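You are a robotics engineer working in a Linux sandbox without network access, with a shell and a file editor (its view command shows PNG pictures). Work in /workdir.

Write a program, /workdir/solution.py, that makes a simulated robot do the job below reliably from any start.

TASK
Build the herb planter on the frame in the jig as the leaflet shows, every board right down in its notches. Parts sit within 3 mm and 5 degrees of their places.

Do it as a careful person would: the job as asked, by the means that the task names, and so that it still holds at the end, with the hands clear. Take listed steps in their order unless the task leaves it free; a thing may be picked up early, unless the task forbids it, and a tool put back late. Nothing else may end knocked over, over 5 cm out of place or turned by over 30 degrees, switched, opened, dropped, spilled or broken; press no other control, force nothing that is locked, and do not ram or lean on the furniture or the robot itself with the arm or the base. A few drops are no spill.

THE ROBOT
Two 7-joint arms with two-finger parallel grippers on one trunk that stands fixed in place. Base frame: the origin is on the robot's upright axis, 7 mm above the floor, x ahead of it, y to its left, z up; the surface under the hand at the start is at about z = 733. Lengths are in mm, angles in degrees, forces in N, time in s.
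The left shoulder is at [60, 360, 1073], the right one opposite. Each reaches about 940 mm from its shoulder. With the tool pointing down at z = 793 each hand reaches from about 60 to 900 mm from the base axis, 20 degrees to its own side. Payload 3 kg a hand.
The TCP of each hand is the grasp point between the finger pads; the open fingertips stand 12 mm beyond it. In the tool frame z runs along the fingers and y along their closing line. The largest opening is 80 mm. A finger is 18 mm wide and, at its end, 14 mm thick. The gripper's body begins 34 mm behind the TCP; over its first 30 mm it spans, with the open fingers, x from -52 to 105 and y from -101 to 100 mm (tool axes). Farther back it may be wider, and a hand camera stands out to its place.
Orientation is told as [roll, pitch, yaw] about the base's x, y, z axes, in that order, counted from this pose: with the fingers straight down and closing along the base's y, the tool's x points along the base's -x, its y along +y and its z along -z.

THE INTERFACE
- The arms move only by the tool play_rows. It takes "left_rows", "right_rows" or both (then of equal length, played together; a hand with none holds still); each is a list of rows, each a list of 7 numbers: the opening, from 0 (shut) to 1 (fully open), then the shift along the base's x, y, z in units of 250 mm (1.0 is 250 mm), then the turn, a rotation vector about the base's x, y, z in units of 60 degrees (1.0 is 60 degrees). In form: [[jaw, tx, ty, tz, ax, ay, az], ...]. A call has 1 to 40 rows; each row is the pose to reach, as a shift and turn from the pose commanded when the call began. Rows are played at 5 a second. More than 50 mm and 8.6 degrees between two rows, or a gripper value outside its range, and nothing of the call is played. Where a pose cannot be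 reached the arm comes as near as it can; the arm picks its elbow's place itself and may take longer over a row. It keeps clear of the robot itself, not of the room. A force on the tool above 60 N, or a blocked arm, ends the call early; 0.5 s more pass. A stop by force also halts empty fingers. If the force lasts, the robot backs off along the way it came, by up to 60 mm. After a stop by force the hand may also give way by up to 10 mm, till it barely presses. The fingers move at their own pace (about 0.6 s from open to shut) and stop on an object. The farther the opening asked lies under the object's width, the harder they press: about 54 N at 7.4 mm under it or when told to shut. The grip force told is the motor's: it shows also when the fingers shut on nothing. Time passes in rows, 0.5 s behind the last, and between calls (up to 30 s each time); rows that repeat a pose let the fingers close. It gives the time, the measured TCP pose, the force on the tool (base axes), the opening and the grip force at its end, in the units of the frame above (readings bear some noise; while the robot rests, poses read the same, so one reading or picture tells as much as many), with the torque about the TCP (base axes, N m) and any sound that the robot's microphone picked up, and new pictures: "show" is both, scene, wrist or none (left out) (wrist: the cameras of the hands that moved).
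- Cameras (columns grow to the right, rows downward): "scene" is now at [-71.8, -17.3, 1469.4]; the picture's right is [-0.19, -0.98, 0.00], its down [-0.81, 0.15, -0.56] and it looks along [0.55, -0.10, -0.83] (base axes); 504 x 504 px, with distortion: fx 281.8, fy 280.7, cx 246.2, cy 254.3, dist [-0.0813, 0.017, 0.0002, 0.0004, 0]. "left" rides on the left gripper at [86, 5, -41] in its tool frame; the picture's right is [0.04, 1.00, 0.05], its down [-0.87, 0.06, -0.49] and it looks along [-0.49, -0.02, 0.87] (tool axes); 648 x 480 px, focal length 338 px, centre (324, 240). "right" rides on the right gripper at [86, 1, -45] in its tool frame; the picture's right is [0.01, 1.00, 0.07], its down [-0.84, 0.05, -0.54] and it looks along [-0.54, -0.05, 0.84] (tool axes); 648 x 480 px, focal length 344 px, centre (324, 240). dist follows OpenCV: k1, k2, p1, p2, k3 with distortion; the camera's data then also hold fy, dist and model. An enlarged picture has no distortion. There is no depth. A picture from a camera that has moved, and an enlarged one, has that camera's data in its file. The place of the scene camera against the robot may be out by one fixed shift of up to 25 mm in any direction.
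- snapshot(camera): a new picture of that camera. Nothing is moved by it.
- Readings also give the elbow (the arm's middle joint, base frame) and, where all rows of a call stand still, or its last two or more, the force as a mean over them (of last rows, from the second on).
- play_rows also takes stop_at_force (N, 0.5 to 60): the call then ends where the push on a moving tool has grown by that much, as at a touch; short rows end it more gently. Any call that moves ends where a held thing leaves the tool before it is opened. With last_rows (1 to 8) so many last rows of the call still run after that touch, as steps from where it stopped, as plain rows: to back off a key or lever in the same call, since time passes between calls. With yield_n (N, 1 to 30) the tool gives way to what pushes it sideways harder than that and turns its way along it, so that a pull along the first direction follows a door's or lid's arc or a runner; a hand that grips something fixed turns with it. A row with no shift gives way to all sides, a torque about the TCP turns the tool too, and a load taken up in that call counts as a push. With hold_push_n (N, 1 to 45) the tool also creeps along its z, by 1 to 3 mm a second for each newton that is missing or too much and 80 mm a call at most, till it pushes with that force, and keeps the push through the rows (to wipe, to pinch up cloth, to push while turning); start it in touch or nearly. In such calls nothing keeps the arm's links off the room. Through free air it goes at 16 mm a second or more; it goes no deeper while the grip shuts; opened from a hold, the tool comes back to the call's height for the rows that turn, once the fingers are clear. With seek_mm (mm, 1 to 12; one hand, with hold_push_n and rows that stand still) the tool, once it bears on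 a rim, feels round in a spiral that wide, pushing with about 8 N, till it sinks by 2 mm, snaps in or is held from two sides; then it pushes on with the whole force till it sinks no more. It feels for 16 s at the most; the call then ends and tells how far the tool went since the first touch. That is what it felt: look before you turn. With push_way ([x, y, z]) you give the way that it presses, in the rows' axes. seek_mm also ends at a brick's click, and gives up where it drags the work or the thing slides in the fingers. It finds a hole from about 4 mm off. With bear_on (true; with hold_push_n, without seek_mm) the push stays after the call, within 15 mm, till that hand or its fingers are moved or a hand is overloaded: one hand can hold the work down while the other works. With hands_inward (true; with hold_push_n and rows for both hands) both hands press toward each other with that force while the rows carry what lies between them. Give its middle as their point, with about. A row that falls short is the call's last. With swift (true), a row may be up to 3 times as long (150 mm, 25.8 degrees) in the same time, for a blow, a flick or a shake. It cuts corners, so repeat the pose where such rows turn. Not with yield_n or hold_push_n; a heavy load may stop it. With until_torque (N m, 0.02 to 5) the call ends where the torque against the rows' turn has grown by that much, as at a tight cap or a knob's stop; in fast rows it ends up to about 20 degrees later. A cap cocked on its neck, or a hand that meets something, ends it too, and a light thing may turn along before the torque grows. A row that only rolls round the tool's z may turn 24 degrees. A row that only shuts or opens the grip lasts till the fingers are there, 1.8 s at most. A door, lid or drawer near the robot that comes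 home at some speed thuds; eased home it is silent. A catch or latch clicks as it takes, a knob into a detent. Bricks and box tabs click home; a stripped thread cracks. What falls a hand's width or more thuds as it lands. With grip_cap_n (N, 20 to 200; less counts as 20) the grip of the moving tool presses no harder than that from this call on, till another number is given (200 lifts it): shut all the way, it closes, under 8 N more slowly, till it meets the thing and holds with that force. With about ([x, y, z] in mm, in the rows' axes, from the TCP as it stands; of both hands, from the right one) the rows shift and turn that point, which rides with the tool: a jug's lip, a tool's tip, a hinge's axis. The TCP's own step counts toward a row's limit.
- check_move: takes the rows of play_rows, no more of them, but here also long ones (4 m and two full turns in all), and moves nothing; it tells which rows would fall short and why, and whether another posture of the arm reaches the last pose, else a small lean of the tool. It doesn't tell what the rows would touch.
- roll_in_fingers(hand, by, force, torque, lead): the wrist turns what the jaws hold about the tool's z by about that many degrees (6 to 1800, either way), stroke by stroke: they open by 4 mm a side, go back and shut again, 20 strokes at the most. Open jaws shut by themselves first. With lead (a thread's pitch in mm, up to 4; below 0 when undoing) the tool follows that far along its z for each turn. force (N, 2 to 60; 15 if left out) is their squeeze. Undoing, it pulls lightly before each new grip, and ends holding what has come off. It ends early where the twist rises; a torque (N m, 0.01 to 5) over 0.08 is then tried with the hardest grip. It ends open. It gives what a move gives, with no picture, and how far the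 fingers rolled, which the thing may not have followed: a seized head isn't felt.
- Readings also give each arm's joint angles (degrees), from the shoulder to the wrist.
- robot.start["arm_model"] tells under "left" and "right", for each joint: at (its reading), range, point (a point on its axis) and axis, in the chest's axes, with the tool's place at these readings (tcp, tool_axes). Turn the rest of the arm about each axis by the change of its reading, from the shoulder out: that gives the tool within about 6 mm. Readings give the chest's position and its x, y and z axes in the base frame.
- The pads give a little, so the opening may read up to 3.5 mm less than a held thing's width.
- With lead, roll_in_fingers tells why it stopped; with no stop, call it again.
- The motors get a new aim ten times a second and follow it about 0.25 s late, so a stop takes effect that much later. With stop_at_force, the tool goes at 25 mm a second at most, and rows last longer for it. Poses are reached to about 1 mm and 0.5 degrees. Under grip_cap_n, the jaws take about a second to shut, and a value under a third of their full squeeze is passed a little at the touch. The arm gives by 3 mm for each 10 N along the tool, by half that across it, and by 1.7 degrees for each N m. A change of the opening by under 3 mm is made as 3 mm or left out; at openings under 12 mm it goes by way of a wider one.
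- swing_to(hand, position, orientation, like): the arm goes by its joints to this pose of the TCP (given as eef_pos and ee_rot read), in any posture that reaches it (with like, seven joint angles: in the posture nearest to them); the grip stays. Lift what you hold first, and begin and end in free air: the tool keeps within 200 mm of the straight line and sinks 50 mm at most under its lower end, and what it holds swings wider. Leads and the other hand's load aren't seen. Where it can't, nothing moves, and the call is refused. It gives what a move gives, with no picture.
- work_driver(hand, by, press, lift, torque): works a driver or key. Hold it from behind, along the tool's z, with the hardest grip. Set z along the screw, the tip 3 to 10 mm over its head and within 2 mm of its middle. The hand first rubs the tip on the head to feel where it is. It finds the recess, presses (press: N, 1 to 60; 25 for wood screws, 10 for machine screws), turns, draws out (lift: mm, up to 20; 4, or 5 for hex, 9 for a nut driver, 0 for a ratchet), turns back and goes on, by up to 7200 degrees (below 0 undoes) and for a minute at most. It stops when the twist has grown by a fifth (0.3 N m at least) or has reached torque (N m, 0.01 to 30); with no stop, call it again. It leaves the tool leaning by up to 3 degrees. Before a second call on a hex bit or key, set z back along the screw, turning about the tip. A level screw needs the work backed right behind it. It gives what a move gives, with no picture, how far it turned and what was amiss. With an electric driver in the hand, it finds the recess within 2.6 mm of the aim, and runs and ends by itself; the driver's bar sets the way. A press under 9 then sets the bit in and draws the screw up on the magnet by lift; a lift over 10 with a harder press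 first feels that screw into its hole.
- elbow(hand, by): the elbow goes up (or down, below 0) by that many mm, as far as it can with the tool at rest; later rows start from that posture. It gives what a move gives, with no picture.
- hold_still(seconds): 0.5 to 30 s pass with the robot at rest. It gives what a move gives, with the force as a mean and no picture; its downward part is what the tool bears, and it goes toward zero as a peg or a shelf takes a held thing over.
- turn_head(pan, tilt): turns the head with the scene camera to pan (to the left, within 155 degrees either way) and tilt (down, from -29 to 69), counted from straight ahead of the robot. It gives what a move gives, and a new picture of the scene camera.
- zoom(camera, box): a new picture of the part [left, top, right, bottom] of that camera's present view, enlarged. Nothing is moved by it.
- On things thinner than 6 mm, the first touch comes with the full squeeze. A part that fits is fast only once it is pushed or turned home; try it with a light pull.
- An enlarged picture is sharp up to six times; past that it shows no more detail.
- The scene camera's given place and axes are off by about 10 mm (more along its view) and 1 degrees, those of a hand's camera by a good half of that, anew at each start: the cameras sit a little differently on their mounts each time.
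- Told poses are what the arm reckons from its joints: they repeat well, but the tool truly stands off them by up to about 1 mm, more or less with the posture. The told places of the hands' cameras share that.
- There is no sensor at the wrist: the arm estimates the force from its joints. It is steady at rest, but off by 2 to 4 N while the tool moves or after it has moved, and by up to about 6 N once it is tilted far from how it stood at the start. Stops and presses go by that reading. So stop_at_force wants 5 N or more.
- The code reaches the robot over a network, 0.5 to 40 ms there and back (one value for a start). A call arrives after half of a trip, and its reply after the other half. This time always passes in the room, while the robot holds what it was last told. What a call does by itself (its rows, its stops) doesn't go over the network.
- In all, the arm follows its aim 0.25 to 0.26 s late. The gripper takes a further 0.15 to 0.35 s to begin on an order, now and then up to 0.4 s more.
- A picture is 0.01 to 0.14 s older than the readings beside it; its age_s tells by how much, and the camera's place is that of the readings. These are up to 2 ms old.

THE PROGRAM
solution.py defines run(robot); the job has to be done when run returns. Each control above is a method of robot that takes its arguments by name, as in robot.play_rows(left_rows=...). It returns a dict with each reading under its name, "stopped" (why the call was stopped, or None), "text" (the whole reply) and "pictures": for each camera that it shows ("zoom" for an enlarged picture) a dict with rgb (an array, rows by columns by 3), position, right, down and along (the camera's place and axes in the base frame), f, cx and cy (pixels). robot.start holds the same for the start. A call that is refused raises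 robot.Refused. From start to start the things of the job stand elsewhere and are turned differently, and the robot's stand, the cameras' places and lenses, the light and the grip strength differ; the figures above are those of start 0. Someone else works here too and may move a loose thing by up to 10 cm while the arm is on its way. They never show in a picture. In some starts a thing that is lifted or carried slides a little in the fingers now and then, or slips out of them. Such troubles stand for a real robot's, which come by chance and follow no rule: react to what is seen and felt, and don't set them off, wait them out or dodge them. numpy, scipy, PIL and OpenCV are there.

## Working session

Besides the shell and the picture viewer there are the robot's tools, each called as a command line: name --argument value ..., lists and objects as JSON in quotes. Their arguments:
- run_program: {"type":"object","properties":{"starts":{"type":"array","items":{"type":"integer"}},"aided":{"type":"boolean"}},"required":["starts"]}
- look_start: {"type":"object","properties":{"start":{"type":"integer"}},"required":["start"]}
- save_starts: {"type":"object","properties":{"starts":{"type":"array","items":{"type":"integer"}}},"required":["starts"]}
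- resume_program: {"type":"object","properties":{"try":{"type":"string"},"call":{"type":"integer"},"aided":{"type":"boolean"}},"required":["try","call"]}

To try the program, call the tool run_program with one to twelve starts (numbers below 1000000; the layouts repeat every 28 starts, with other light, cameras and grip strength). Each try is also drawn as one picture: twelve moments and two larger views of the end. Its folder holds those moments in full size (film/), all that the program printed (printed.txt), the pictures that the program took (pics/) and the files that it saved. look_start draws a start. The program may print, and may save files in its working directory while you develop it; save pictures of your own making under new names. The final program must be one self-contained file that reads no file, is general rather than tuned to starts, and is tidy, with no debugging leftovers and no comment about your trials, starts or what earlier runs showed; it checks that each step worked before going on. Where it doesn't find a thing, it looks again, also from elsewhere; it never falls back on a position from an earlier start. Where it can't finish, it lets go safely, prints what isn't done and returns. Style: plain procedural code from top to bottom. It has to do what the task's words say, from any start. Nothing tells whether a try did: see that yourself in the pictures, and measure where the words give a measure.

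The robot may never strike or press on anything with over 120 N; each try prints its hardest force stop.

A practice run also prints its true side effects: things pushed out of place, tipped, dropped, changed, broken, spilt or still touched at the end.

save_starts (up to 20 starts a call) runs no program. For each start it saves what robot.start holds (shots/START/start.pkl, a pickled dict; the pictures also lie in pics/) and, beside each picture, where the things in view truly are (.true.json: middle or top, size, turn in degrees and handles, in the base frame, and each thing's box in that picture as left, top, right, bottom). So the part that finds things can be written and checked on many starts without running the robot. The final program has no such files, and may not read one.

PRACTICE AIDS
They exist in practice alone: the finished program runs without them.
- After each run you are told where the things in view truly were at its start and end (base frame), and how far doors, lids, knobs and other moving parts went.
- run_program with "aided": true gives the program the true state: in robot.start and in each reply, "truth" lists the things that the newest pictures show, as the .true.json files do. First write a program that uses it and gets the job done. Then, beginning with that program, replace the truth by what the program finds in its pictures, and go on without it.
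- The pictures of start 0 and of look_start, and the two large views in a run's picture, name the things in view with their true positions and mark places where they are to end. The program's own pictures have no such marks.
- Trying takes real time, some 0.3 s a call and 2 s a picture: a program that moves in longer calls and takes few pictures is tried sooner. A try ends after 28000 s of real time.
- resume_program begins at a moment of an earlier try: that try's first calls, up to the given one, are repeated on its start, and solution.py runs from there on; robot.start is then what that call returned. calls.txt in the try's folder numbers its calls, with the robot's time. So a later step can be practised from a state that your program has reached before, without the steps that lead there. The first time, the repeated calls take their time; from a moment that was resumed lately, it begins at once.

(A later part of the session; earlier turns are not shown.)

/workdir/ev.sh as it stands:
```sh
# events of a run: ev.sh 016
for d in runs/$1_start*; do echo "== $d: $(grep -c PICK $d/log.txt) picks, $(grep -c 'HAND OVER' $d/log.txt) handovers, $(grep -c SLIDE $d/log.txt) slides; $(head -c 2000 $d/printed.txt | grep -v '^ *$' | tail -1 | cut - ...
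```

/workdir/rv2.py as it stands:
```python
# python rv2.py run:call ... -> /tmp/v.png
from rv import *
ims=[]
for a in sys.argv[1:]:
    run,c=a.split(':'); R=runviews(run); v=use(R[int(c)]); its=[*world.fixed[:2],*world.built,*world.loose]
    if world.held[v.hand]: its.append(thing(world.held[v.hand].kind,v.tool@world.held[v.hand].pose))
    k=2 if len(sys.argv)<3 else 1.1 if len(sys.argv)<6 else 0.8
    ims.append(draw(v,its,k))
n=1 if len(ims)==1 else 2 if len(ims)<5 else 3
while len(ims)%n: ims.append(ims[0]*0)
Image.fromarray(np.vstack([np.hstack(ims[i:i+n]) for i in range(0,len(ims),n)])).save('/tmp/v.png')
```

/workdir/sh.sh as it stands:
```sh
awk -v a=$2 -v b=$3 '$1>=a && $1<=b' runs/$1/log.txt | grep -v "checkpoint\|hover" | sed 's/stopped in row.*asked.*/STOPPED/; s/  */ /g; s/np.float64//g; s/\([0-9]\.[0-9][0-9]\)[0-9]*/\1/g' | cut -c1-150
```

run_program --starts '[146,157,156,154,155,158,168,169,170,171,172,173]'

```text
start 146: the program ran to its end; ended at 780 s after 534 calls; force stops 0; side effects: none; picture: runs/027_start146/film.png
truly, at the start (base frame, mm): floor slat middle [828.0, -292.0, 741.0], turned -20.0 degrees; floor slat middle [666.0, -568.0, 741.0], turned -115.0 degrees; floor slat middle [757.0, -419.0, 741.0], turned 10.0 degrees; long notched board middle [637.0, -495.0, 752.0], turned 7.0 degrees; long notched board middle [705.0, 115.0, 752.0], turned -5.0 degrees; short notched board middle [589.0, -290.0, 752.0], turned -13.0 degrees; short notched board middle [372.0, -159.0, 752.0], turned 128.0 degrees; long notched board middle [590.0, -334.0, 752.0], turned -5.0 degrees; long notched board middle [665.0, 236.0, 752.0], turned -16.0 degrees; short notched board middle [603.0, -378.0, 740.0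], turned -3.0 degrees; short notched board middle [586.0, -445.0, 752.0], turned -7.0 degrees; long notched board middle [721.0, 78.0, 752.0], turned 175.0 degrees; long notched board middle [631.0, 410.0, 740.0], turned 163.0 degrees; short notched board middle [729.0, 298.0, 752.0], turned 161.0 degrees; short notched board middle [480.0, -599.0, 740.0], turned -86.0 degrees; dowelled strip middle [475.0, -42.0, 750.0], turned -90.0 degrees
truly, at the end (base frame, mm): long notched board middle [699.0, -110.0, 843.0], turned 86.0 degrees; long notched board middle [699.0, -110.0, 802.0], turned -94.0 degrees; short notched board middle [636.0, -202.0, 782.0], turned -5.0 degrees; short notched board middle [651.0, -10.0, 782.0], turned 175.0 degrees; long notched board middle [699.0, -110.0, 762.0], turned 86.0 degrees; long notched board middle [588.0, -101.0, 802.0], turned -94.0 degrees; short notched board middle [651.0, -10.0, 823.0], turned -4.0 degrees; short notched board middle [637.0, -201.0, 823.0], turned -4.0 degrees; long notched board middle [588.0, -102.0, 762.0], turned 86.0 degrees; long notched board middle [588.0, -102.0, 843.0], turned -94.0 degrees; short notched board middle [636.0, -201.0, 863.0], turned -5.0 degrees; short notched board middle [652.0, -10.0, 863.0], turned -5.0 degrees; dowelled strip middle [588.0, -101.0, 881.0], turned -94.0 degrees; dowelled strip middle [699.0, -110.0, 881.0], turned -95.0 degrees; dark cap rail middle [588.0, -102.0, 891.0], turned 86.0 degrees; dark cap rail middle [698.0, -110.0, 891.0], turned -95.0 degrees

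start 157: the program ran to its end; ended at 912 s after 628 calls; force stops 0; side effects: none; picture: runs/027_start157/film.png
truly, at the start (base frame, mm): floor slat middle [842.0, -360.0, 741.0], turned -143.0 degrees; floor slat middle [940.0, -424.0, 741.0], turned -172.0 degrees; floor slat middle [834.0, -448.0, 741.0], turned 157.0 degrees; long notched board middle [708.0, 8.0, 740.0], turned 177.0 degrees; long notched board middle [419.0, 11.0, 752.0], turned -74.0 degrees; short notched board middle [680.0, -301.0, 752.0], turned 0.0 degrees; short notched board middle [627.0, 189.0, 752.0], turned -13.0 degrees; long notched board middle [400.0, -245.0, 752.0], turned -121.0 degrees; long notched board middle [600.0, -343.0, 752.0], turned -23.0 degrees; short notched board middle [561.0, -414.0, 752.0], turned -12.0 degrees; short notched board middle [609.0, -479.0, 752.0], turned -3.0 degrees; long notched board middle [766.0, 258.0, 740.0], turned -8.0 degrees; long notched board middle [776.0, 361.0, 740.0], turned 19.0 degrees; short notched board middle [493.0, -540.0, 740.0], turned 149.0 degrees; short notched board middle [723.0, -661.0, 740.0], turned 124.0 degrees; dowelled strip middle [715.0, 81.0, 750.0], turned 174.0 degrees
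truly, at the end (base frame, mm): floor slat middle [688.0, -88.0, 761.0], turned 175.0 degrees; floor slat middle [681.0, -201.0, 763.0], turned -3.0 degrees; floor slat middle [684.0, -144.0, 761.0], turned 176.0 degrees; long notched board middle [633.0, -140.0, 798.0], turned -94.0 degrees; long notched board middle [633.0, -140.0, 761.0], turned -95.0 degrees; short notched board middle [678.0, -233.0, 779.0], turned -5.0 degrees; short notched board middle [692.0, -56.0, 817.0], turned 175.0 degrees; long notched board middle [736.0, -148.0, 798.0], turned -94.0 degrees; long notched board middle [736.0, -148.0, 761.0], turned 85.0 degrees; short notched board middle [692.0, -56.0, 779.0], turned -5.0 degrees; short notched board middle [677.0, -233.0, 817.0], turned -4.0 degrees; long notched board middle [736.0, -149.0, 835.0], turned 85.0 degrees; long notched board middle [633.0, -141.0, 835.0], turned 85.0 degrees; short notched board middle [677.0, -234.0, 854.0], turned -5.0 degrees; short notched board middle [692.0, -56.0, 854.0], turned -4.0 degrees; dowelled strip middle [736.0, -149.0, 871.0], turned 85.0 degrees

start 156: the program ran to its end; ended at 783 s after 542 calls; force stops 0; side effects: none; picture: runs/027_start156/film.png
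truly, at the start (base frame, mm): floor slat middle [782.0, -356.0, 741.0], turned -41.0 degrees; floor slat middle [820.0, -454.0, 741.0], turned -20.0 degrees; floor slat middle [622.0, -631.0, 741.0], turned -86.0 degrees; long notched board middle [553.0, -514.0, 753.0], turned 177.0 degrees; long notched board middle [621.0, -7.0, 753.0], turned 1.0 degrees; short notched board middle [571.0, -371.0, 753.0], turned -4.0 degrees; short notched board middle [621.0, 24.0, 753.0], turned -179.0 degrees; long notched board middle [367.0, -275.0, 753.0], turned -16.0 degrees; long notched board middle [675.0, 142.0, 753.0], turned -4.0 degrees; short notched board middle [531.0, -462.0, 740.0], turned -180.0 degrees; short notched board middle [367.0, -166.0, 753.0], turned -42.0 degrees; long notched board middle [745.0, 189.0, 753.0], turned -3.0 degrees; long notched board middle [648.0, 280.0, 740.0], turned -178.0 degrees; short notched board middle [596.0, -562.0, 753.0], turned 4.0 degrees; short notched board middle [379.0, -526.0, 740.0], turned 93.0 degrees; dowelled strip middle [570.0, -407.0, 750.0], turned -5.0 degrees
truly, at the end (base frame, mm): floor slat middle [630.0, -186.0, 762.0], turned -3.0 degrees; long notched board middle [576.0, -183.0, 762.0], turned -93.0 degrees; long notched board middle [687.0, -189.0, 842.0], turned 87.0 degrees; short notched board middle [627.0, -281.0, 782.0], turned -3.0 degrees; short notched board middle [636.0, -91.0, 782.0], turned 177.0 degrees; long notched board middle [687.0, -189.0, 762.0], turned 87.0 degrees; long notched board middle [686.0, -189.0, 802.0], turned -93.0 degrees; short notched board middle [627.0, -281.0, 862.0], turned -3.0 degrees; short notched board middle [627.0, -281.0, 822.0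], turned -3.0 degrees; long notched board middle [576.0, -183.0, 802.0], turned -93.0 degrees; long notched board middle [577.0, -183.0, 842.0], turned -93.0 degrees; short notched board middle [636.0, -91.0, 822.0], turned -3.0 degrees; short notched board middle [636.0, -91.0, 862.0], turned 177.0 degrees; dowelled strip middle [686.0, -188.0, 880.0], turned 87.0 degrees; dowelled strip middle [576.0, -183.0, 880.0], turned -93.0 degrees; dark cap rail middle [576.0, -184.0, 890.0], turned 87.0 degrees

start 154: the program ran to its end; ended at 726 s after 511 calls; force stops 0; side effects: none; picture: runs/027_start154/film.png
truly, at the start (base frame, mm): floor slat middle [914.0, -444.0, 742.0], turned 139.0 degrees; floor slat middle [795.0, -500.0, 742.0], turned -17.0 degrees; floor slat middle [758.0, -404.0, 742.0], turned -81.0 degrees; long notched board middle [503.0, -82.0, 753.0], turned 5.0 degrees; long notched board middle [611.0, -458.0, 753.0], turned 6.0 degrees; short notched board middle [626.0, -9.0, 753.0], turned 171.0 degrees; short notched board middle [620.0, 56.0, 753.0], turned 10.0 degrees; long notched board middle [418.0, -519.0, 753.0], turned 126.0 degrees; long notched board middle [655.0, 102.0, 753.0], turned 0.0 degrees; short notched board middle [609.0, -498.0, 753.0], turned 0.0 degrees; short notched board middle [603.0, -541.0, 753.0], turned -5.0 degrees; long notched board middle [675.0, 156.0, 753.0], turned 3.0 degrees; long notched board middle [585.0, 244.0, 741.0], turned -21.0 degrees; short notched board middle [489.0, -254.0, 753.0], turned 73.0 degrees; short notched board middle [576.0, -756.0, 741.0], turned 101.0 degrees; dowelled strip middle [670.0, -609.0, 751.0], turned -3.0 degrees
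truly, at the end (base frame, mm): floor slat middle [656.0, -280.0, 762.0], turned 0.0 degrees; floor slat middle [655.0, -221.0, 762.0], turned 0.0 degrees; long notched board middle [710.0, -222.0, 762.0], turned 90.0 degrees; long notched board middle [604.0, -222.0, 762.0], turned 90.0 degrees; short notched board middle [657.0, -131.0, 782.0], turned -180.0 degrees; short notched board middle [657.0, -131.0, 820.0], turned 0.0 degrees; long notched board middle [604.0, -222.0, 801.0], turned -90.0 degrees; long notched board middle [710.0, -222.0, 801.0], turned -90.0 degrees; short notched board middle [657.0, -313.0, 820.0], turned 0.0 degrees; short notched board middle [657.0, -313.0, 858.0], turned 0.0 degrees; long notched board middle [710.0, -222.0, 839.0], turned -90.0 degrees; long notched board middle [604.0, -222.0, 839.0], turned 90.0 degrees; short notched board middle [657.0, -313.0, 782.0], turned 0.0 degrees; short notched board middle [657.0, -131.0, 858.0], turned 180.0 degrees; dowelled strip middle [604.0, -222.0, 875.0], turned 90.0 degrees; dowelled strip middle [710.0, -222.0, 875.0], turned -90.0 degrees

start 155: the program ran to its end; ended at 718 s after 493 calls; force stops 0; side effects: none; picture: runs/027_start155/film.png
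truly, at the start (base frame, mm): floor slat middle [846.0, -458.0, 757.0], turned -78.0 degrees; floor slat middle [692.0, -562.0, 757.0], turned 159.0 degrees; floor slat middle [808.0, -604.0, 757.0], turned -77.0 degrees; long notched board middle [753.0, 77.0, 769.0], turned -2.0 degrees; long notched board middle [654.0, -394.0, 769.0], turned -2.0 degrees; short notched board middle [706.0, 169.0, 769.0], turned 177.0 degrees; short notched board middle [657.0, -345.0, 769.0], turned -3.0 degrees; long notched board middle [645.0, -292.0, 769.0], turned 168.0 degrees; long notched board middle [666.0, 214.0, 769.0], turned -7.0 degrees; short notched board middle [440.0, -52.0, 769.0], turned 146.0 degrees; short notched board middle [700.0, -431.0, 769.0], turned -1.0 degrees; long notched board middle [696.0, 267.0, 769.0], turned -8.0 degrees; long notched board middle [731.0, 409.0, 769.0], turned -60.0 degrees; short notched board middle [699.0, 129.0, 769.0], turned 180.0 degrees; short notched board middle [581.0, -663.0, 755.0], turned -14.0 degrees; dowelled strip middle [573.0, -477.0, 766.0], turned 1.0 degrees
truly, at the end (base frame, mm): floor slat middle [690.0, -124.0, 779.0], turned 179.0 degrees; floor slat middle [690.0, -189.0, 779.0], turned 179.0 degrees; long notched board middle [632.0, -122.0, 779.0], turned -91.0 degrees; long notched board middle [751.0, -123.0, 822.0], turned 89.0 degrees; short notched board middle [693.0, -20.0, 844.0], turned 0.0 degrees; short notched board middle [690.0, -225.0, 801.0], turned -1.0 degrees; long notched board middle [750.0, -124.0, 779.0], turned -91.0 degrees; long notched board middle [632.0, -122.0, 822.0], turned -91.0 degrees; short notched board middle [693.0, -21.0, 801.0], turned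 -1.0 degrees; short notched board middle [690.0, -225.0, 887.0], turned -1.0 degrees; long notched board middle [750.0, -123.0, 865.0], turned 89.0 degrees; long notched board middle [632.0, -122.0, 865.0], turned -91.0 degrees; short notched board middle [690.0, -225.0, 844.0], turned 0.0 degrees; short notched board middle [693.0, -21.0, 887.0], turned -1.0 degrees; dowelled strip middle [632.0, -122.0, 906.0], turned 89.0 degrees; dowelled strip middle [750.0, -124.0, 906.0], turned -91.0 degrees

start 158: the program ran to its end; ended at 993 s after 657 calls; force stops 0; side effects: none; picture: runs/027_start158/film.png
truly, at the start (base frame, mm): floor slat middle [804.0, -287.0, 753.0], turned 85.0 degrees; floor slat middle [939.0, -378.0, 753.0], turned 14.0 degrees; floor slat middle [773.0, -483.0, 753.0], turned 133.0 degrees; long notched board middle [753.0, 67.0, 752.0], turned 3.0 degrees; long notched board middle [611.0, 126.0, 752.0], turned -174.0 degrees; short notched board middle [674.0, -286.0, 764.0], turned -13.0 degrees; short notched board middle [621.0, -339.0, 764.0], turned 0.0 degrees; long notched board middle [630.0, -376.0, 764.0], turned -4.0 degrees; long notched board middle [693.0, 220.0, 764.0], turned 5.0 degrees; short notched board middle [632.0, 177.0, 764.0], turned 1.0 degrees; short notched board middle [400.0, -81.0, 764.0], turned -77.0 degrees; long notched board middle [625.0, 270.0, 764.0], turned 1.0 degrees; long notched board middle [781.0, 390.0, 752.0], turned -166.0 degrees; short notched board middle [634.0, -486.0, 764.0], turned -2.0 degrees; short notched board middle [664.0, -583.0, 752.0], turned 120.0 degrees; dowelled strip middle [663.0, -429.0, 761.0], turned 7.0 degrees
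truly, at the end (base frame, mm): floor slat middle [668.0, -94.0, 772.0], turned -176.0 degrees; long notched board middle [720.0, -90.0, 848.0], turned -86.0 degrees; long notched board middle [720.0, -90.0, 772.0], turned 94.0 degrees; short notched board middle [674.0, -183.0, 791.0], turned 4.0 degrees; short notched board middle [662.0, -4.0, 791.0], turned 4.0 degrees; long notched board middle [616.0, -97.0, 772.0], turned 94.0 degrees; long notched board middle [720.0, -90.0, 810.0], turned 94.0 degrees; short notched board middle [674.0, -183.0, 829.0], turned -177.0 degrees; short notched board middle [663.0, -4.0, 829.0], turned 3.0 degrees; long notched board middle [616.0, -96.0, 810.0], turned -86.0 degrees; long notched board middle [616.0, -96.0, 848.0], turned -86.0 degrees; short notched board middle [673.0, -183.0, 867.0], turned 3.0 degrees; short notched board middle [662.0, -4.0, 867.0], turned -177.0 degrees; dowelled strip middle [616.0, -97.0, 883.0], turned 94.0 degrees; dowelled strip middle [719.0, -90.0, 883.0], turned 94.0 degrees; dark cap rail middle [719.0, -91.0, 893.0], turned -86.0 degrees

start 168: the program ran to its end; ended at 766 s after 529 calls; force stops 0; side effects: none; picture: runs/027_start168/film.png
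truly, at the start (base frame, mm): floor slat middle [844.0, -562.0, 741.0], turned -6.0 degrees; floor slat middle [803.0, -471.0, 741.0], turned -100.0 degrees; floor slat middle [589.0, -722.0, 741.0], turned -35.0 degrees; long notched board middle [516.0, -618.0, 754.0], turned 177.0 degrees; long notched board middle [658.0, 30.0, 754.0], turned -12.0 degrees; short notched board middle [639.0, -377.0, 740.0], turned -8.0 degrees; short notched board middle [600.0, -431.0, 754.0], turned -13.0 degrees; long notched board middle [668.0, 70.0, 754.0], turned -7.0 degrees; long notched board middle [622.0, 119.0, 754.0], turned -6.0 degrees; short notched board middle [442.0, -440.0, 740.0], turned 75.0 degrees; short notched board middle [565.0, -496.0, 754.0], turned -3.0 degrees; long notched board middle [660.0, -15.0, 754.0], turned -5.0 degrees; long notched board middle [603.0, 267.0, 754.0], turned -167.0 degrees; short notched board middle [633.0, -576.0, 754.0], turned -10.0 degrees; short notched board middle [346.0, -146.0, 754.0], turned 74.0 degrees; dowelled strip middle [717.0, 173.0, 751.0], turned 163.0 degrees
truly, at the end (base frame, mm): floor slat middle [644.0, -207.0, 763.0], turned 174.0 degrees; floor slat middle [638.0, -270.0, 763.0], turned -6.0 degrees; long notched board middle [703.0, -213.0, 848.0], turned -96.0 degrees; long notched board middle [588.0, -200.0, 764.0], turned -96.0 degrees; short notched board middle [655.0, -107.0, 869.0], turned -6.0 degrees; short notched board middle [635.0, -306.0, 785.0], turned -6.0 degrees; long notched board middle [703.0, -213.0, 806.0], turned -96.0 degrees; long notched board middle [588.0, -201.0, 806.0], turned -96.0 degrees; short notched board middle [635.0, -306.0, 869.0], turned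 174.0 degrees; short notched board middle [656.0, -107.0, 785.0], turned -6.0 degrees; long notched board middle [703.0, -212.0, 764.0], turned 84.0 degrees; long notched board middle [588.0, -201.0, 848.0], turned 84.0 degrees; short notched board middle [656.0, -107.0, 827.0], turned -6.0 degrees; short notched board middle [635.0, -306.0, 827.0], turned -6.0 degrees; dowelled strip middle [703.0, -213.0, 888.0], turned 84.0 degrees; dowelled strip middle [587.0, -200.0, 888.0], turned 84.0 degrees

start 169: the program ran to its end; ended at 659 s after 461 calls; force stops 0; side effects: none; picture: runs/027_start169/film.png
truly, at the start (base frame, mm): floor slat middle [799.0, -443.0, 739.0], turned -6.0 degrees; floor slat middle [799.0, -589.0, 739.0], turned -146.0 degrees; floor slat middle [582.0, -743.0, 739.0], turned -50.0 degrees; long notched board middle [589.0, -32.0, 752.0], turned 6.0 degrees; long notched board middle [596.0, -578.0, 752.0], turned -171.0 degrees; short notched board middle [573.0, 129.0, 752.0], turned 177.0 degrees; short notched board middle [629.0, -413.0, 752.0], turned 9.0 degrees; long notched board middle [653.0, 173.0, 752.0], turned 178.0 degrees; long notched board middle [629.0, -361.0, 752.0], turned 177.0 degrees; short notched board middle [620.0, -462.0, 752.0], turned 7.0 degrees; short notched board middle [538.0, -520.0, 738.0], turned 1.0 degrees; long notched board middle [400.0, -398.0, 752.0], turned -107.0 degrees; long notched board middle [388.0, -170.0, 752.0], turned -166.0 degrees; short notched board middle [656.0, 13.0, 752.0], turned -170.0 degrees; short notched board middle [648.0, 88.0, 752.0], turned 174.0 degrees; dowelled strip middle [591.0, -625.0, 749.0], turned -169.0 degrees
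truly, at the end (base frame, mm): floor slat middle [662.0, -129.0, 762.0], turned 0.0 degrees; floor slat middle [662.0, -193.0, 762.0], turned 180.0 degrees; floor slat middle [663.0, -257.0, 762.0], turned 0.0 degrees; long notched board middle [604.0, -193.0, 762.0], turned 90.0 degrees; long notched board middle [604.0, -193.0, 848.0], turned -90.0 degrees; short notched board middle [663.0, -295.0, 869.0], turned 0.0 degrees; short notched board middle [663.0, -91.0, 784.0], turned 0.0 degrees; long notched board middle [722.0, -193.0, 848.0], turned 90.0 degrees; long notched board middle [722.0, -193.0, 762.0], turned -90.0 degrees; short notched board middle [663.0, -295.0, 827.0], turned 0.0 degrees; short notched board middle [663.0, -91.0, 869.0], turned 0.0 degrees; long notched board middle [604.0, -193.0, 805.0], turned -90.0 degrees; long notched board middle [722.0, -193.0, 805.0], turned -90.0 degrees; short notched board middle [664.0, -295.0, 784.0], turned -180.0 degrees; short notched board middle [663.0, -91.0, 827.0], turned 0.0 degrees; dowelled strip middle [722.0, -194.0, 888.0], turned -90.0 degrees

start 170: the program ran to its end; ended at 883 s after 613 calls; force stops 0; side effects: none; picture: runs/027_start170/film.png
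truly, at the start (base frame, mm): floor slat middle [804.0, -421.0, 744.0], turned -118.0 degrees; floor slat middle [909.0, -483.0, 744.0], turned 115.0 degrees; floor slat middle [807.0, -558.0, 744.0], turned 50.0 degrees; long notched board middle [709.0, -43.0, 756.0], turned -1.0 degrees; long notched board middle [729.0, 11.0, 756.0], turned -8.0 degrees; short notched board middle [674.0, -423.0, 756.0], turned 3.0 degrees; short notched board middle [643.0, -474.0, 756.0], turned 16.0 degrees; long notched board middle [470.0, -349.0, 756.0], turned 40.0 degrees; long notched board middle [691.0, 101.0, 756.0], turned 14.0 degrees; short notched board middle [661.0, -514.0, 756.0], turned 5.0 degrees; short notched board middle [651.0, -549.0, 756.0], turned 3.0 degrees; long notched board middle [559.0, -605.0, 756.0], turned 3.0 degrees; long notched board middle [699.0, 263.0, 743.0], turned -173.0 degrees; short notched board middle [742.0, 182.0, 756.0], turned 5.0 degrees; short notched board middle [755.0, -694.0, 743.0], turned 57.0 degrees; dowelled strip middle [486.0, 26.0, 753.0], turned -79.0 degrees
truly, at the end (base frame, mm): floor slat middle [688.0, -282.0, 765.0], turned -3.0 degrees; floor slat middle [691.0, -224.0, 765.0], turned -3.0 degrees; long notched board middle [746.0, -226.0, 765.0], turned 87.0 degrees; long notched board middle [639.0, -221.0, 765.0], turned -93.0 degrees; short notched board middle [689.0, -315.0, 784.0], turned -3.0 degrees; short notched board middle [697.0, -132.0, 784.0], turned -3.0 degrees; long notched board middle [746.0, -226.0, 803.0], turned 87.0 degrees; long notched board middle [640.0, -221.0, 803.0], turned -93.0 degrees; short notched board middle [688.0, -315.0, 823.0], turned -3.0 degrees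; short notched board middle [697.0, -132.0, 823.0], turned -3.0 degrees; long notched board middle [746.0, -226.0, 842.0], turned 87.0 degrees; long notched board middle [640.0, -220.0, 842.0], turned -93.0 degrees; short notched board middle [688.0, -315.0, 861.0], turned 177.0 degrees; short notched board middle [697.0, -132.0, 861.0], turned -3.0 degrees; dowelled strip middle [639.0, -221.0, 878.0], turned -93.0 degrees; dowelled strip middle [746.0, -226.0, 878.0], turned -93.0 degrees

start 171: the program ran to its end; ended at 705 s after 488 calls; force stops 0; side effects: none; picture: runs/027_start171/film.png
truly, at the start (base frame, mm): floor slat middle [903.0, -361.0, 742.0], turned 89.0 degrees; floor slat middle [845.0, -493.0, 742.0], turned 58.0 degrees; floor slat middle [665.0, -648.0, 742.0], turned -112.0 degrees; long notched board middle [649.0, -496.0, 753.0], turned -174.0 degrees; long notched board middle [768.0, 123.0, 753.0], turned -9.0 degrees; short notched board middle [608.0, -317.0, 753.0], turned 7.0 degrees; short notched board middle [631.0, -270.0, 753.0], turned -3.0 degrees; long notched board middle [524.0, -152.0, 753.0], turned 93.0 degrees; long notched board middle [665.0, 210.0, 753.0], turned -2.0 degrees; short notched board middle [548.0, -370.0, 753.0], turned 13.0 degrees; short notched board middle [774.0, -372.0, 753.0], turned 21.0 degrees; long notched board middle [614.0, 45.0, 753.0], turned -170.0 degrees; long notched board middle [584.0, 305.0, 741.0], turned 6.0 degrees; short notched board middle [557.0, -451.0, 753.0], turned 8.0 degrees; short notched board middle [654.0, 84.0, 753.0], turned -172.0 degrees; dowelled strip middle [670.0, 264.0, 751.0], turned -176.0 degrees
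truly, at the end (base frame, mm): floor slat middle [677.0, -169.0, 762.0], turned -179.0 degrees; floor slat middle [677.0, -54.0, 762.0], turned 0.0 degrees; floor slat middle [676.0, -111.0, 762.0], turned -180.0 degrees; long notched board middle [731.0, -111.0, 839.0], turned -90.0 degrees; long notched board middle [731.0, -111.0, 801.0], turned -90.0 degrees; short notched board middle [677.0, -202.0, 820.0], turned 0.0 degrees; short notched board middle [678.0, -202.0, 781.0], turned 0.0 degrees; long notched board middle [731.0, -111.0, 762.0], turned 90.0 degrees; long notched board middle [625.0, -111.0, 801.0], turned -90.0 degrees; short notched board middle [677.0, -202.0, 858.0], turned 0.0 degrees; short notched board middle [677.0, -19.0, 820.0], turned 0.0 degrees; long notched board middle [625.0, -111.0, 762.0], turned -90.0 degrees; long notched board middle [625.0, -111.0, 839.0], turned 90.0 degrees; short notched board middle [677.0, -20.0, 858.0], turned 0.0 degrees; short notched board middle [678.0, -19.0, 781.0], turned -180.0 degrees; dowelled strip middle [624.0, -111.0, 875.0], turned 90.0 degrees

start 172: the program ran to its end; ended at 865 s after 595 calls; force stops 0; side effects: none; picture: runs/027_start172/film.png
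truly, at the start (base frame, mm): floor slat middle [858.0, -385.0, 755.0], turned 36.0 degrees; floor slat middle [777.0, -501.0, 755.0], turned -111.0 degrees; floor slat middle [860.0, -667.0, 755.0], turned -45.0 degrees; long notched board middle [761.0, 0.0, 766.0], turned -13.0 degrees; long notched board middle [599.0, -435.0, 766.0], turned -17.0 degrees; short notched board middle [486.0, -219.0, 766.0], turned 123.0 degrees; short notched board middle [645.0, -401.0, 766.0], turned -7.0 degrees; long notched board middle [785.0, 81.0, 766.0], turned -13.0 degrees; long notched board middle [757.0, 137.0, 754.0], turned 162.0 degrees; short notched board middle [769.0, 42.0, 766.0], turned -16.0 degrees; short notched board middle [612.0, -486.0, 766.0], turned -11.0 degrees; long notched board middle [825.0, 178.0, 754.0], turned 167.0 degrees; long notched board middle [911.0, 309.0, 754.0], turned 111.0 degrees; short notched board middle [628.0, -548.0, 754.0], turned -11.0 degrees; short notched board middle [692.0, -712.0, 754.0], turned 1.0 degrees; dowelled strip middle [551.0, -25.0, 764.0], turned -177.0 degrees
truly, at the end (base frame, mm): floor slat middle [715.0, -185.0, 775.0], turned 170.0 degrees; long notched board middle [769.0, -195.0, 775.0], turned -100.0 degrees; long notched board middle [664.0, -176.0, 775.0], turned 80.0 degrees; short notched board middle [700.0, -275.0, 833.0], turned 170.0 degrees; short notched board middle [700.0, -275.0, 794.0], turned -10.0 degrees; long notched board middle [768.0, -194.0, 814.0], turned -100.0 degrees; long notched board middle [769.0, -194.0, 852.0], turned -100.0 degrees; short notched board middle [732.0, -95.0, 794.0], turned -10.0 degrees; short notched board middle [733.0, -94.0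, 833.0], turned 170.0 degrees; long notched board middle [664.0, -175.0, 852.0], turned -100.0 degrees; long notched board middle [664.0, -176.0, 814.0], turned 80.0 degrees; short notched board middle [700.0, -275.0, 872.0], turned 170.0 degrees; short notched board middle [733.0, -94.0, 871.0], turned -10.0 degrees; dowelled strip middle [768.0, -194.0, 888.0], turned -100.0 degrees; dowelled strip middle [664.0, -176.0, 888.0], turned -100.0 degrees; dark cap rail middle [768.0, -194.0, 898.0], turned -100.0 degrees

start 173: the program ran to its end; ended at 789 s after 534 calls; force stops 0; side effects: none; picture: runs/027_start173/film.png
truly, at the start (base frame, mm): floor slat middle [806.0, -358.0, 750.0], turned 104.0 degrees; floor slat middle [897.0, -469.0, 750.0], turned 85.0 degrees; floor slat middle [728.0, -549.0, 750.0], turned -95.0 degrees; long notched board middle [696.0, 59.0, 761.0], turned -15.0 degrees; long notched board middle [481.0, -9.0, 761.0], turned 93.0 degrees; short notched board middle [681.0, -281.0, 761.0], turned -12.0 degrees; short notched board middle [715.0, 211.0, 761.0], turned 178.0 degrees; long notched board middle [708.0, 176.0, 761.0], turned -7.0 degrees; long notched board middle [572.0, -333.0, 761.0], turned 171.0 degrees; short notched board middle [370.0, -253.0, 761.0], turned -23.0 degrees; short notched board middle [577.0, -413.0, 761.0], turned -16.0 degrees; long notched board middle [532.0, -467.0, 761.0], turned 165.0 degrees; long notched board middle [739.0, 376.0, 749.0], turned 154.0 degrees; short notched board middle [733.0, 267.0, 761.0], turned 175.0 degrees; short notched board middle [466.0, -573.0, 749.0], turned 149.0 degrees; dowelled strip middle [667.0, 127.0, 759.0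], turned -23.0 degrees
truly, at the end (base frame, mm): long notched board middle [728.0, -109.0, 771.0], turned -97.0 degrees; long notched board middle [620.0, -97.0, 771.0], turned 83.0 degrees; short notched board middle [663.0, -196.0, 790.0], turned -6.0 degrees; short notched board middle [662.0, -196.0, 830.0], turned -7.0 degrees; long notched board middle [620.0, -96.0, 810.0], turned -97.0 degrees; long notched board middle [728.0, -108.0, 810.0], turned -97.0 degrees; short notched board middle [685.0, -9.0, 830.0], turned 174.0 degrees; short notched board middle [685.0, -10.0, 790.0], turned -6.0 degrees; long notched board middle [728.0, -109.0, 850.0], turned -97.0 degrees; long notched board middle [620.0, -97.0, 850.0], turned -97.0 degrees; short notched board middle [663.0, -195.0, 869.0], turned -6.0 degrees; short notched board middle [685.0, -9.0, 869.0], turned 174.0 degrees; dowelled strip middle [727.0, -108.0, 887.0], turned -97.0 degrees; dowelled strip middle [619.0, -96.0, 887.0], turned 83.0 degrees; dark cap rail middle [727.0, -108.0, 897.0], turned 83.0 degrees; dark cap rail middle [619.0, -96.0, 897.0], turned -96.0 degrees
```

```bash
cd /workdir && bash ev.sh 027 150; grep -h "SEATED slat" runs/027_start157/log.txt; n=$(grep "SEATED long 4" runs/027_start157/log.txt | awk '{print $1}'); bash sh.sh 027_start157 60 $n | grep -v "built\|confirm\|grip " | tail -70
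```

```text
== runs/027_start146: 23 picks, 3 handovers, 0 slides; The planter is built.
 61 87.2 loose [3, 6, 6, 2, 2] [0.82 0.84 0.85] 0.87 0
 534 780.5 END 19
== runs/027_start154: 21 picks, 2 handovers, 1 slides; The planter is built.
 56 74.0 FALLEN short [ 575.72 -756.84 741.95] [-0. -1. 0.] 0.78 214.02
 56 74.0 FALLEN slat [ 758.4 -404.06 742.91] [-0. -0. -1.] 0.81 121.02
 56 74.0 loose [3, 6, 6, 2, 2] [0.78 0.78 0.79] 0.82 0
 412 579.3 DETOUR [-2.7, -53.5, -5.3, 162.8, -4.2, 70.7, -64.4] [ 525.98 -419.37 822.7 ] [array([278.77, 8.92, 2.63]), array([401. , 69.52, 116.64])]
 421 594.3 DETOUR [2.4, 20.4, -8.1, 139.1, 161.5, 20.2, 14.5] [ 467.36 -363.78 808.23] [array([324.87, 9.29, 2.53]), array([499.71, 85.51, 100.38])]
 422 596.6 SWING right [3.3, -15.4, 0.0, 155.9, 67.4, -1.4, 114.4]
 424 604.9 WOUND right [-36.2, 24.4, 46.2, 142.7, -72.7, 61.0, -20.2] [ 467.36 -363.78 808.23] [375.8 46.77 -18.87]
 511 726.2 END 19
== runs/027_start155: 21 picks, 1 handovers, 1 slides; The planter is built.
 53 73.8 loose [3, 6, 6, 2, 2] [0.76 0.78 0.8 ] 0.86 0
 493 717.9 END 19
== runs/027_start156: 24 picks, 3 handovers, 1 slides; The planter is built.
 56 75.3 FALLEN short [ 530.5 -463.06 740.94] [-0. -1. 0.] 0.78 269.03
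 56 75.3 loose [3, 6, 6, 2, 2] [0.78 0.78 0.8 ] 0.83 0
 542 782.5 END 19
== runs/027_start157: 27 picks, 5 handovers, 1 slides; The planter is built.
 54 73.7 loose [3, 6, 6, 2, 2] [0.77 0.8 0.81] 0.84 0
 107 171.2 WOUND right [-94.1, 33.5, 65.6, 147.9, -24.1, 31.1, -99.9] [ 458.85 -459.92 822.69] [363.21 34.85 97.96]
 113 181.1 DETOUR [-66.4, 14.3, 39.9, 154.8, 8.7, 31.2, -149.1] [ 370.56 -441.46 827.99] [array([243.44, 9.3 , 1.13]), array([321.46, 37.92, 114.44])]
 628 911.6 END 19
== runs/027_start158: 27 picks, 4 handovers, 1 slides; The planter is built.
 58 84.9 loose [3, 6, 6, 2, 2] [0.79 0.8 0.84] 0.87 0
 112 184.8 WOUND right [-63.2, 23.7, 47.9, 138.2, 0.0, 34.6, -116.6] [ 521.86 -430.38 834.46] [414.27 38.82 92.95]
 121 200.7 SETBACK things are not where they were
 174 265.2 loose [1, 6, 6, 2, 2] [0.77 0.81 0.83] 0.87 2
 229 367.6 WOUND right [-63.4, 16.6, 105.1, 145.5, 64.1, 19.8, -20.1] [425.02 -5.59 976.23] [372.36 33.74 -15.56]
 230 368.6 SWING right [-67.7, 12.5, 109.0, 144.9, 68.9, 23.4, -22.9]
 657 993.4 END 19
== runs/027_start168: 24 picks, 2 handovers, 1 slides; The planter is built.
 54 72.4 loose [3, 6, 6, 2, 2] [0.78 0.79 0.8 ] 0.84 0
 529 766.2 END 19
== runs/027_start169: 21 picks, 1 handovers, 0 slides; The planter is built.
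 58 79.6 loose [3, 6, 6, 2, 2] [0.75 0.77 0.77] 0.81 0
 461 658.8 END 19
== runs/027_start170: 23 picks, 2 handovers, 9 slides; The planter is built.
 54 74.7 loose [3, 6, 6, 2, 2] [0.71 0.82 0.82] 0.86 0
 62 110.0 SETBACK things are not where they were
 65 117.6 WOUND right [-19.9, 15.8, 46.5, 108.2, 8.3, 79.6, 22.3] [ 527.38 -98.4 1036.14] [548.33 81.62 -59.56]
 107 166.4 loose [3, 6, 6, 2, 2] [0.81 0.81 0.81] 0.86 0
 613 883.3 END 19
== runs/027_start171: 22 picks, 1 handovers, 2 slides; The planter is built.
 50 69.3 loose [3, 6, 6, 2, 2] [0.81 0.83 0.85] 0.87 0
 58 108.0 DETOUR [4.7, 56.0, 4.7, 77.3, -66.8, 29.4, -87.1] [ 857.87 -251.52 821.34] [array([553.31, 24.47, 0.6 ]), array([719.13, 102.32, 136.67])]
 488 705.3 END 19
== runs/027_start172: 25 picks, 5 handovers, 0 slides; The planter is built.
 55 76.6 loose [3, 6, 6, 2, 2] [0.77 0.79 0.79] 0.83 0
 370 546.4 WOUND left [-24.4, 2.7, 60.3, 137.7, 73.3, 34.8, -25.6] [467.81 5.48 978.08] [405.69 36.49 17.24]
 371 547.3 SWING left [-24.3, 2.7, 60.3, 137.7, 73.3, 34.7, -25.6]
 437 651.6 WOUND right [-20.0, 21.8, 49.7, 136.2, -16.6, 38.4, 52.8] [458.79 -97.67 850.98] [417.57 37.72 -78.11]
 465 690.3 WOUND right [-21.0, 17.0, 51.6, 125.1, 48.8, 42.9, -12.9] [524.32 -6.45 979.05] [477.32 52.21 -24.84]
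 595 865.0 END 19
== runs/027_start173: 22 picks, 2 handovers, 3 slides; The planter is built.
 57 85.6 loose [3, 6, 6, 2, 2] [0.77 0.83 0.84] 0.86 0
 534 788.6 END 19
  81  135.0 SEATED slat 0 [-0.4   0.35  0.01] [ 0.19 -0.02  0.03] 0.78
  99  157.4 SEATED slat 1 [-0.37  0.08  0.1 ] [0.47 0.11 0.15] 0.78
 137  212.4 SEATED slat 2 [-1.59 -0.36  0.11] [ 0.23  0.16 -0.12] 0.58
 81 135.0 planter [-0.67 -0.28 1.1 0.02 -0.08 0.17] 0.75
 81 135.0 SEATED slat 0 [-0.4 0.35 0.01] [ 0.19 -0.02 0.03] 0.78
 85 141.9 feel [ 0.01 0.26 0.02 -0.13 -0.05 0.03] [0.0, 1.5, 0.3] None
 89 148.2 in hand [-0.18 0.06 0.58 0.04 0.1 0.08] 0.75 0.75
 91 149.3 in hand [-0.05 0. 0.12 0.03 0.17 -0.07] 0.71 0.71
 91 149.3 planter [-0.57 -0.36 1.07 0.05 -0.14 0.03] 0.57
 92 150.4 above [ 0.33 -0.21 0.17 0.06 -0.15 -0.24]
 93 152.4 feel [ 1.41 0.38 4.19 -0.1 -0.27 -0.01] [-0.4, 0.4, 8.5] None
 94 153.1 eased [-0.89 -0.12 1.29 -0.08 -0.07 0.09] [1.0, 1.7, 3.7]
 95 154.4 opened [-1.29 -0.32 0.99 -0.08 -0.07 0.09] [-0.1, 1.3, 1.0]
 99 157.4 planter [-0.73 -0.04 1.07 0.01 -0.11 0.02] 0.75
 99 157.4 planter [-0.87 0.2 0.8 0.01 -0.09 0.06] 0.73
 99 157.4 SEATED slat 1 [-0.37 0.08 0.1 ] [0.47 0.11 0.15] 0.78
 103 164.1 feel [ 0.01 -0.08 -0.13 -0. 0. -0.15] [-1.6, 1.3, -0.1] None
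 106 167.2 in hand [-0.02 -0.03 -0.64 0.24 1.47 0.04] 0.54 0.53
 106 167.2 SET DOWN [ 384.31 -472.22 750.52]
 107 171.2 WOUND right [-94.1, 33.5, 65.6, 147.9, -24.1, 31.1, -99.9] [ 458.85 -459.92 822.69] [363.21 34.85 97.96]
 111 178.6 feel [ 0.49 -0.58 2.48 -0.31 0.01 -0.22] [-0.5, 2.8, 7.2] None
 113 181.1 DETOUR [-66.4, 14.3, 39.9, 154.8, 8.7, 31.2, -149.1] [ 370.56 -441.46 827.99] [array([243.44, 9.3 , 1.13]), array([321.46, 37.92, 114.44])]
 122 196.2 feel [ 0.31 -0.1 0.11 0.08 -0.17 0.09] [-1.2, 3.7, 3.1] None
 127 203.4 in hand [ 0.45 -0.08 -0.03 0.18 0.19 0.13] 0.64 0.64
 129 204.5 in hand [0.1 0.01 0.31 0.12 0.05 0.12] 0.64 0.64
 129 204.5 planter [-0.51 0.03 1.24 0.07 -0.03 0.05] 0.78
 130 205.6 above [ 0.47 -0.29 0.48 -0.28 0.01 0.25]
 131 207.6 feel [ 1.55 0.17 3.97 -0.14 -0.23 -0.04] [-2.5, 0.8, 7.2] None
 132 208.2 eased [-1.05 -0.53 1.17 0.04 -0.25 -0.01] [-0.4, 1.8, 1.8]
 133 209.6 opened [-2.05 -0.43 1.17 0.04 -0.25 -0.01] [-0.6, 1.9, -1.0]
 137 212.4 planter [-0.47 -0.23 0.79 -0.01 -0.05 0.04] 0.83
 137 212.4 planter [-0.3 -0.3 0.67 0. 0.01 0.02] 0.75
 137 212.4 SEATED slat 2 [-1.59 -0.36 0.11] [ 0.23 0.16 -0.12] 0.58
 141 218.7 feel [0.41 0.12 0.33 0.21 0.02 0.15] [1.0, -1.1, 1.2] None
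 148 227.6 in hand [ 0.14 0.06 1.77 0.19 1.39 -0.05] 0.68 0.63
 150 228.7 in hand [-0.07 0.04 0.43 0.35 0.25 0.06] 0.73 0.73
 150 228.7 planter [ 0.25 -0.98 1.11 -0.08 -0.03 0.05] 0.73
 151 229.8 above [-0.02 -0.13 0.09 0.26 0. -0.02]
 152 233.1 feel [ 0.73 0.61 5.35 0.11 -0.18 0.04] [-1.0, 0.9, 12.2] None
 153 233.8 eased [-0.17 0.31 2.15 0.12 -0.09 0. ] [0.1, 1.5, 5.0]
 154 235.1 opened [-0.27 -0.69 1.85 0.12 -0.09 0. ] [-0.5, 0.0, 1.7]
 158 238.0 planter [ 1. -0.28 0.78 -0. 0.01 -0.22] 0.79
 158 238.0 planter [ 0.9 -0.3 0.84 0.01 -0.01 -0.11] 0.77
 158 238.0 SEATED long 3 [-0.38 0.1 0.5 ] [0.33 0.26 0.19] 0.76
 163 247.3 feel [-0.64 0.23 -0.23 -0. -0.1 0.15] [0.6, 2.2, 0.0] None
 165 249.9 HAND OVER [388.43 -7.27 966.24] [502.84 10.5 969.47] 2.38
 170 259.6 in hand [0.32 2.4 0.12 0.16 0.02 1.49] 0.63 0.63
 171 259.6 seen by taker [-0.6 -0.27 -0.8 -0.41 -0.01 -1.04] 0.45
 173 262.8 feel [-0.14 -0.15 -0.39 -0.12 -0.04 -0.17] [-3.2, -0.7, 3.4] None
 178 269.9 in hand [-0.01 0.12 0.45 0.7 -0.54 0.33] 0.73 0.74
 178 269.9 SET DOWN [507.37 17.87 766.75]
 180 277.0 feel [ 0.23 -0.57 1.75 -0.65 -0.17 0.08] [1.8, -0.2, 1.4] None
 189 292.6 feel [ 0.62 -0.83 -0.27 0.01 0.09 0.14] [0.6, 2.6, 0.8] None
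 193 297.3 in hand [-0.44 0. 0.35 -0.32 0.07 -0.11] 0.64 0.66
 195 298.4 in hand [-0.46 -0.12 2.47 -0.16 1.57 0.07] 0.66 0.66
 195 298.4 planter [ 0.74 0. 0.97 -0.01 0.02 -0.15] 0.74
 196 299.6 above [ 0.66 0.23 0.53 0.14 0.17 -0.12]
 197 301.2 feel [-0.34 0.59 28.33 0.06 0.19 -0.27] [-0.5, 0.3, 1.4] STOPPED
 200 303.4 in hand [ 0.07 -0.1 0.25 -0.37 -0.23 -0.14] 0.67 0.67
 201 303.4 in hand [ 0.03 -0.07 -0.18 -0.24 -0.1 0. ] 0.69 0.69
 201 303.4 SET DOWN [ 399.02 -438.85 774.22]
 203 310.1 feel [ 0.18 0.75 3.78 0.29 -0.13 -0.02] [-1.0, 2.1, 3.2] STOPPED
 210 321.0 feel [ 0.43 -0.43 0.13 0.12 -0.06 0.19] [1.1, 1.2, 1.2] None
 214 325.7 in hand [-0.4 0.06 -4.29 -0.17 3.8 0.35] 0.38 0.69
 216 326.8 in hand [ 0.03 -0.03 0.3 -0.03 -0.15 -0.01] 0.68 0.68
 216 326.8 planter [0.75 0.09 1.02 0.02 0. 0.11] 0.68
 217 328.0 above [ 0.42 0.09 0.52 -0.16 0.1 -0.18]
 218 331.3 feel [ 0.48 0.63 3.18 -0.16 -0.01 -0.04] [-1.2, -0.5, 7.8] None
 219 332.0 eased [-0.82 -0.67 0.28 -0.15 0.08 -0.07] [-0.5, 0.3, 0.5]
 220 333.1 opened [-0.92 -0.67 0.18 -0.2 -0.39 -0.13] [-0.1, 0.1, 0.3]
 224 335.9 planter [ 0.5 -0.77 0.55 -0.01 0. 0.09] 0.65
 224 335.9 planter [ 0.6 -0.23 0.55 -0. -0.01 0.04] 0.7
 224 335.9 SEATED long 4 [ 0.16 -0.14 -0.17] [ 0.33 0.04 -0.07] 0.76
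```

```bash
cd /workdir && python rv2.py 027_start157:193 027_start157:200 027_start157:222 027_start157:224; cat > t49.py <<'E'
import sys,numpy as np
np.set_printoptions(precision=2,suppress=True,linewidth=200)
A=[]
for d in sys.argv[1:]:
    cur={}
    for l in open(d+'/log.txt'):
        w=l.split()
        if len(w)>3 and w[2] in('above','feel','eased','opened'): cur[w[2]]=[float(x) for x in l.split('[')[1].split(']')[0].split()][:3]
        if 'SEATED' in l and 'opened' in cur: A.append([int(w[4]),*cur['above'],*cur['feel'],*cur.get('eased',[0,0,0]),*cur['opened'],*[float(x) for x in l.split('[')[1].split(']')[0].split()]])
A=np.array(A)
for lo,hi in((0,3),(3,9),(9,15),(15,19)):
    m=(A[:,0]>=lo)&(A[:,0]<hi); print(lo,A[m,1:].mean(0).reshape(-1,3).ravel(),'\n ',A[m,1:].std(0),'\n  uncorrected',(A[m,10:12]+A[m,4:6]).mean(0),(A[m,10:12]+A[m,4:6]).std(0))
E
python t49.py runs/027_*; for r in 024 025 026 027; do grep -h "SEATED slat" runs/${r}_*/log.txt | tr -d '[]' | awk '{s+=$6;q+=$6*$6;n++; if($6<lo)lo=$6; if($6>hi)hi=$6} END{print s/n, sqrt(q/n-s*s/n/n),lo,hi}'; done
```

```text
0 [ 0.07 -0.    0.02  0.84  0.17  3.6  -0.6  -0.19  0.68 -0.86 -0.2   0.29 -0.92 -0.09  0.1 ] 
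  [0.31 0.33 0.32 0.27 0.27 0.36 0.54 0.33 0.44 0.39 0.4  0.64 0.56 0.42 0.12] 
  uncorrected [-0.01 -0.03] [0.27 0.29]
3 [ 0.12 -0.02  0.06  0.52  0.12  3.65 -0.16  0.05  0.86 -0.44 -0.09  0.44 -0.09 -0.06 -0.08] 
  [0.32 0.32 0.33 0.31 0.36 0.91 0.33 0.25 1.03 0.33 0.41 1.05 0.42 0.43 0.43] 
  uncorrected [0.08 0.03] [0.24 0.26]
9 [ 0.08 -0.03  0.04  0.52 -0.    3.42 -0.17  0.05  0.67 -0.47  0.06  0.13 -0.24 -0.14 -0.12] 
  [0.28 0.3  0.26 0.33 0.31 0.74 0.31 0.24 0.83 0.38 0.33 0.9  0.47 0.45 0.32] 
  uncorrected [0.05 0.06] [0.25 0.27]
15 [ 0.08 -0.03  0.04  0.61  0.29  4.   -0.31  0.05  1.36 -0.56 -0.2   0.93  0.   -0.3   0.08] 
  [0.26 0.25 0.32 0.31 0.35 0.62 0.37 0.26 0.78 0.37 0.42 0.91 0.55 0.44 0.63] 
  uncorrected [0.05 0.09] [0.28 0.31]
0.106471 0.348846 -0.68 0.79
0.286111 0.453243 -1.27 1.27
0.243889 0.447358 -0.8 1.33
-0.917222 0.5562 -1.98 0.52
```

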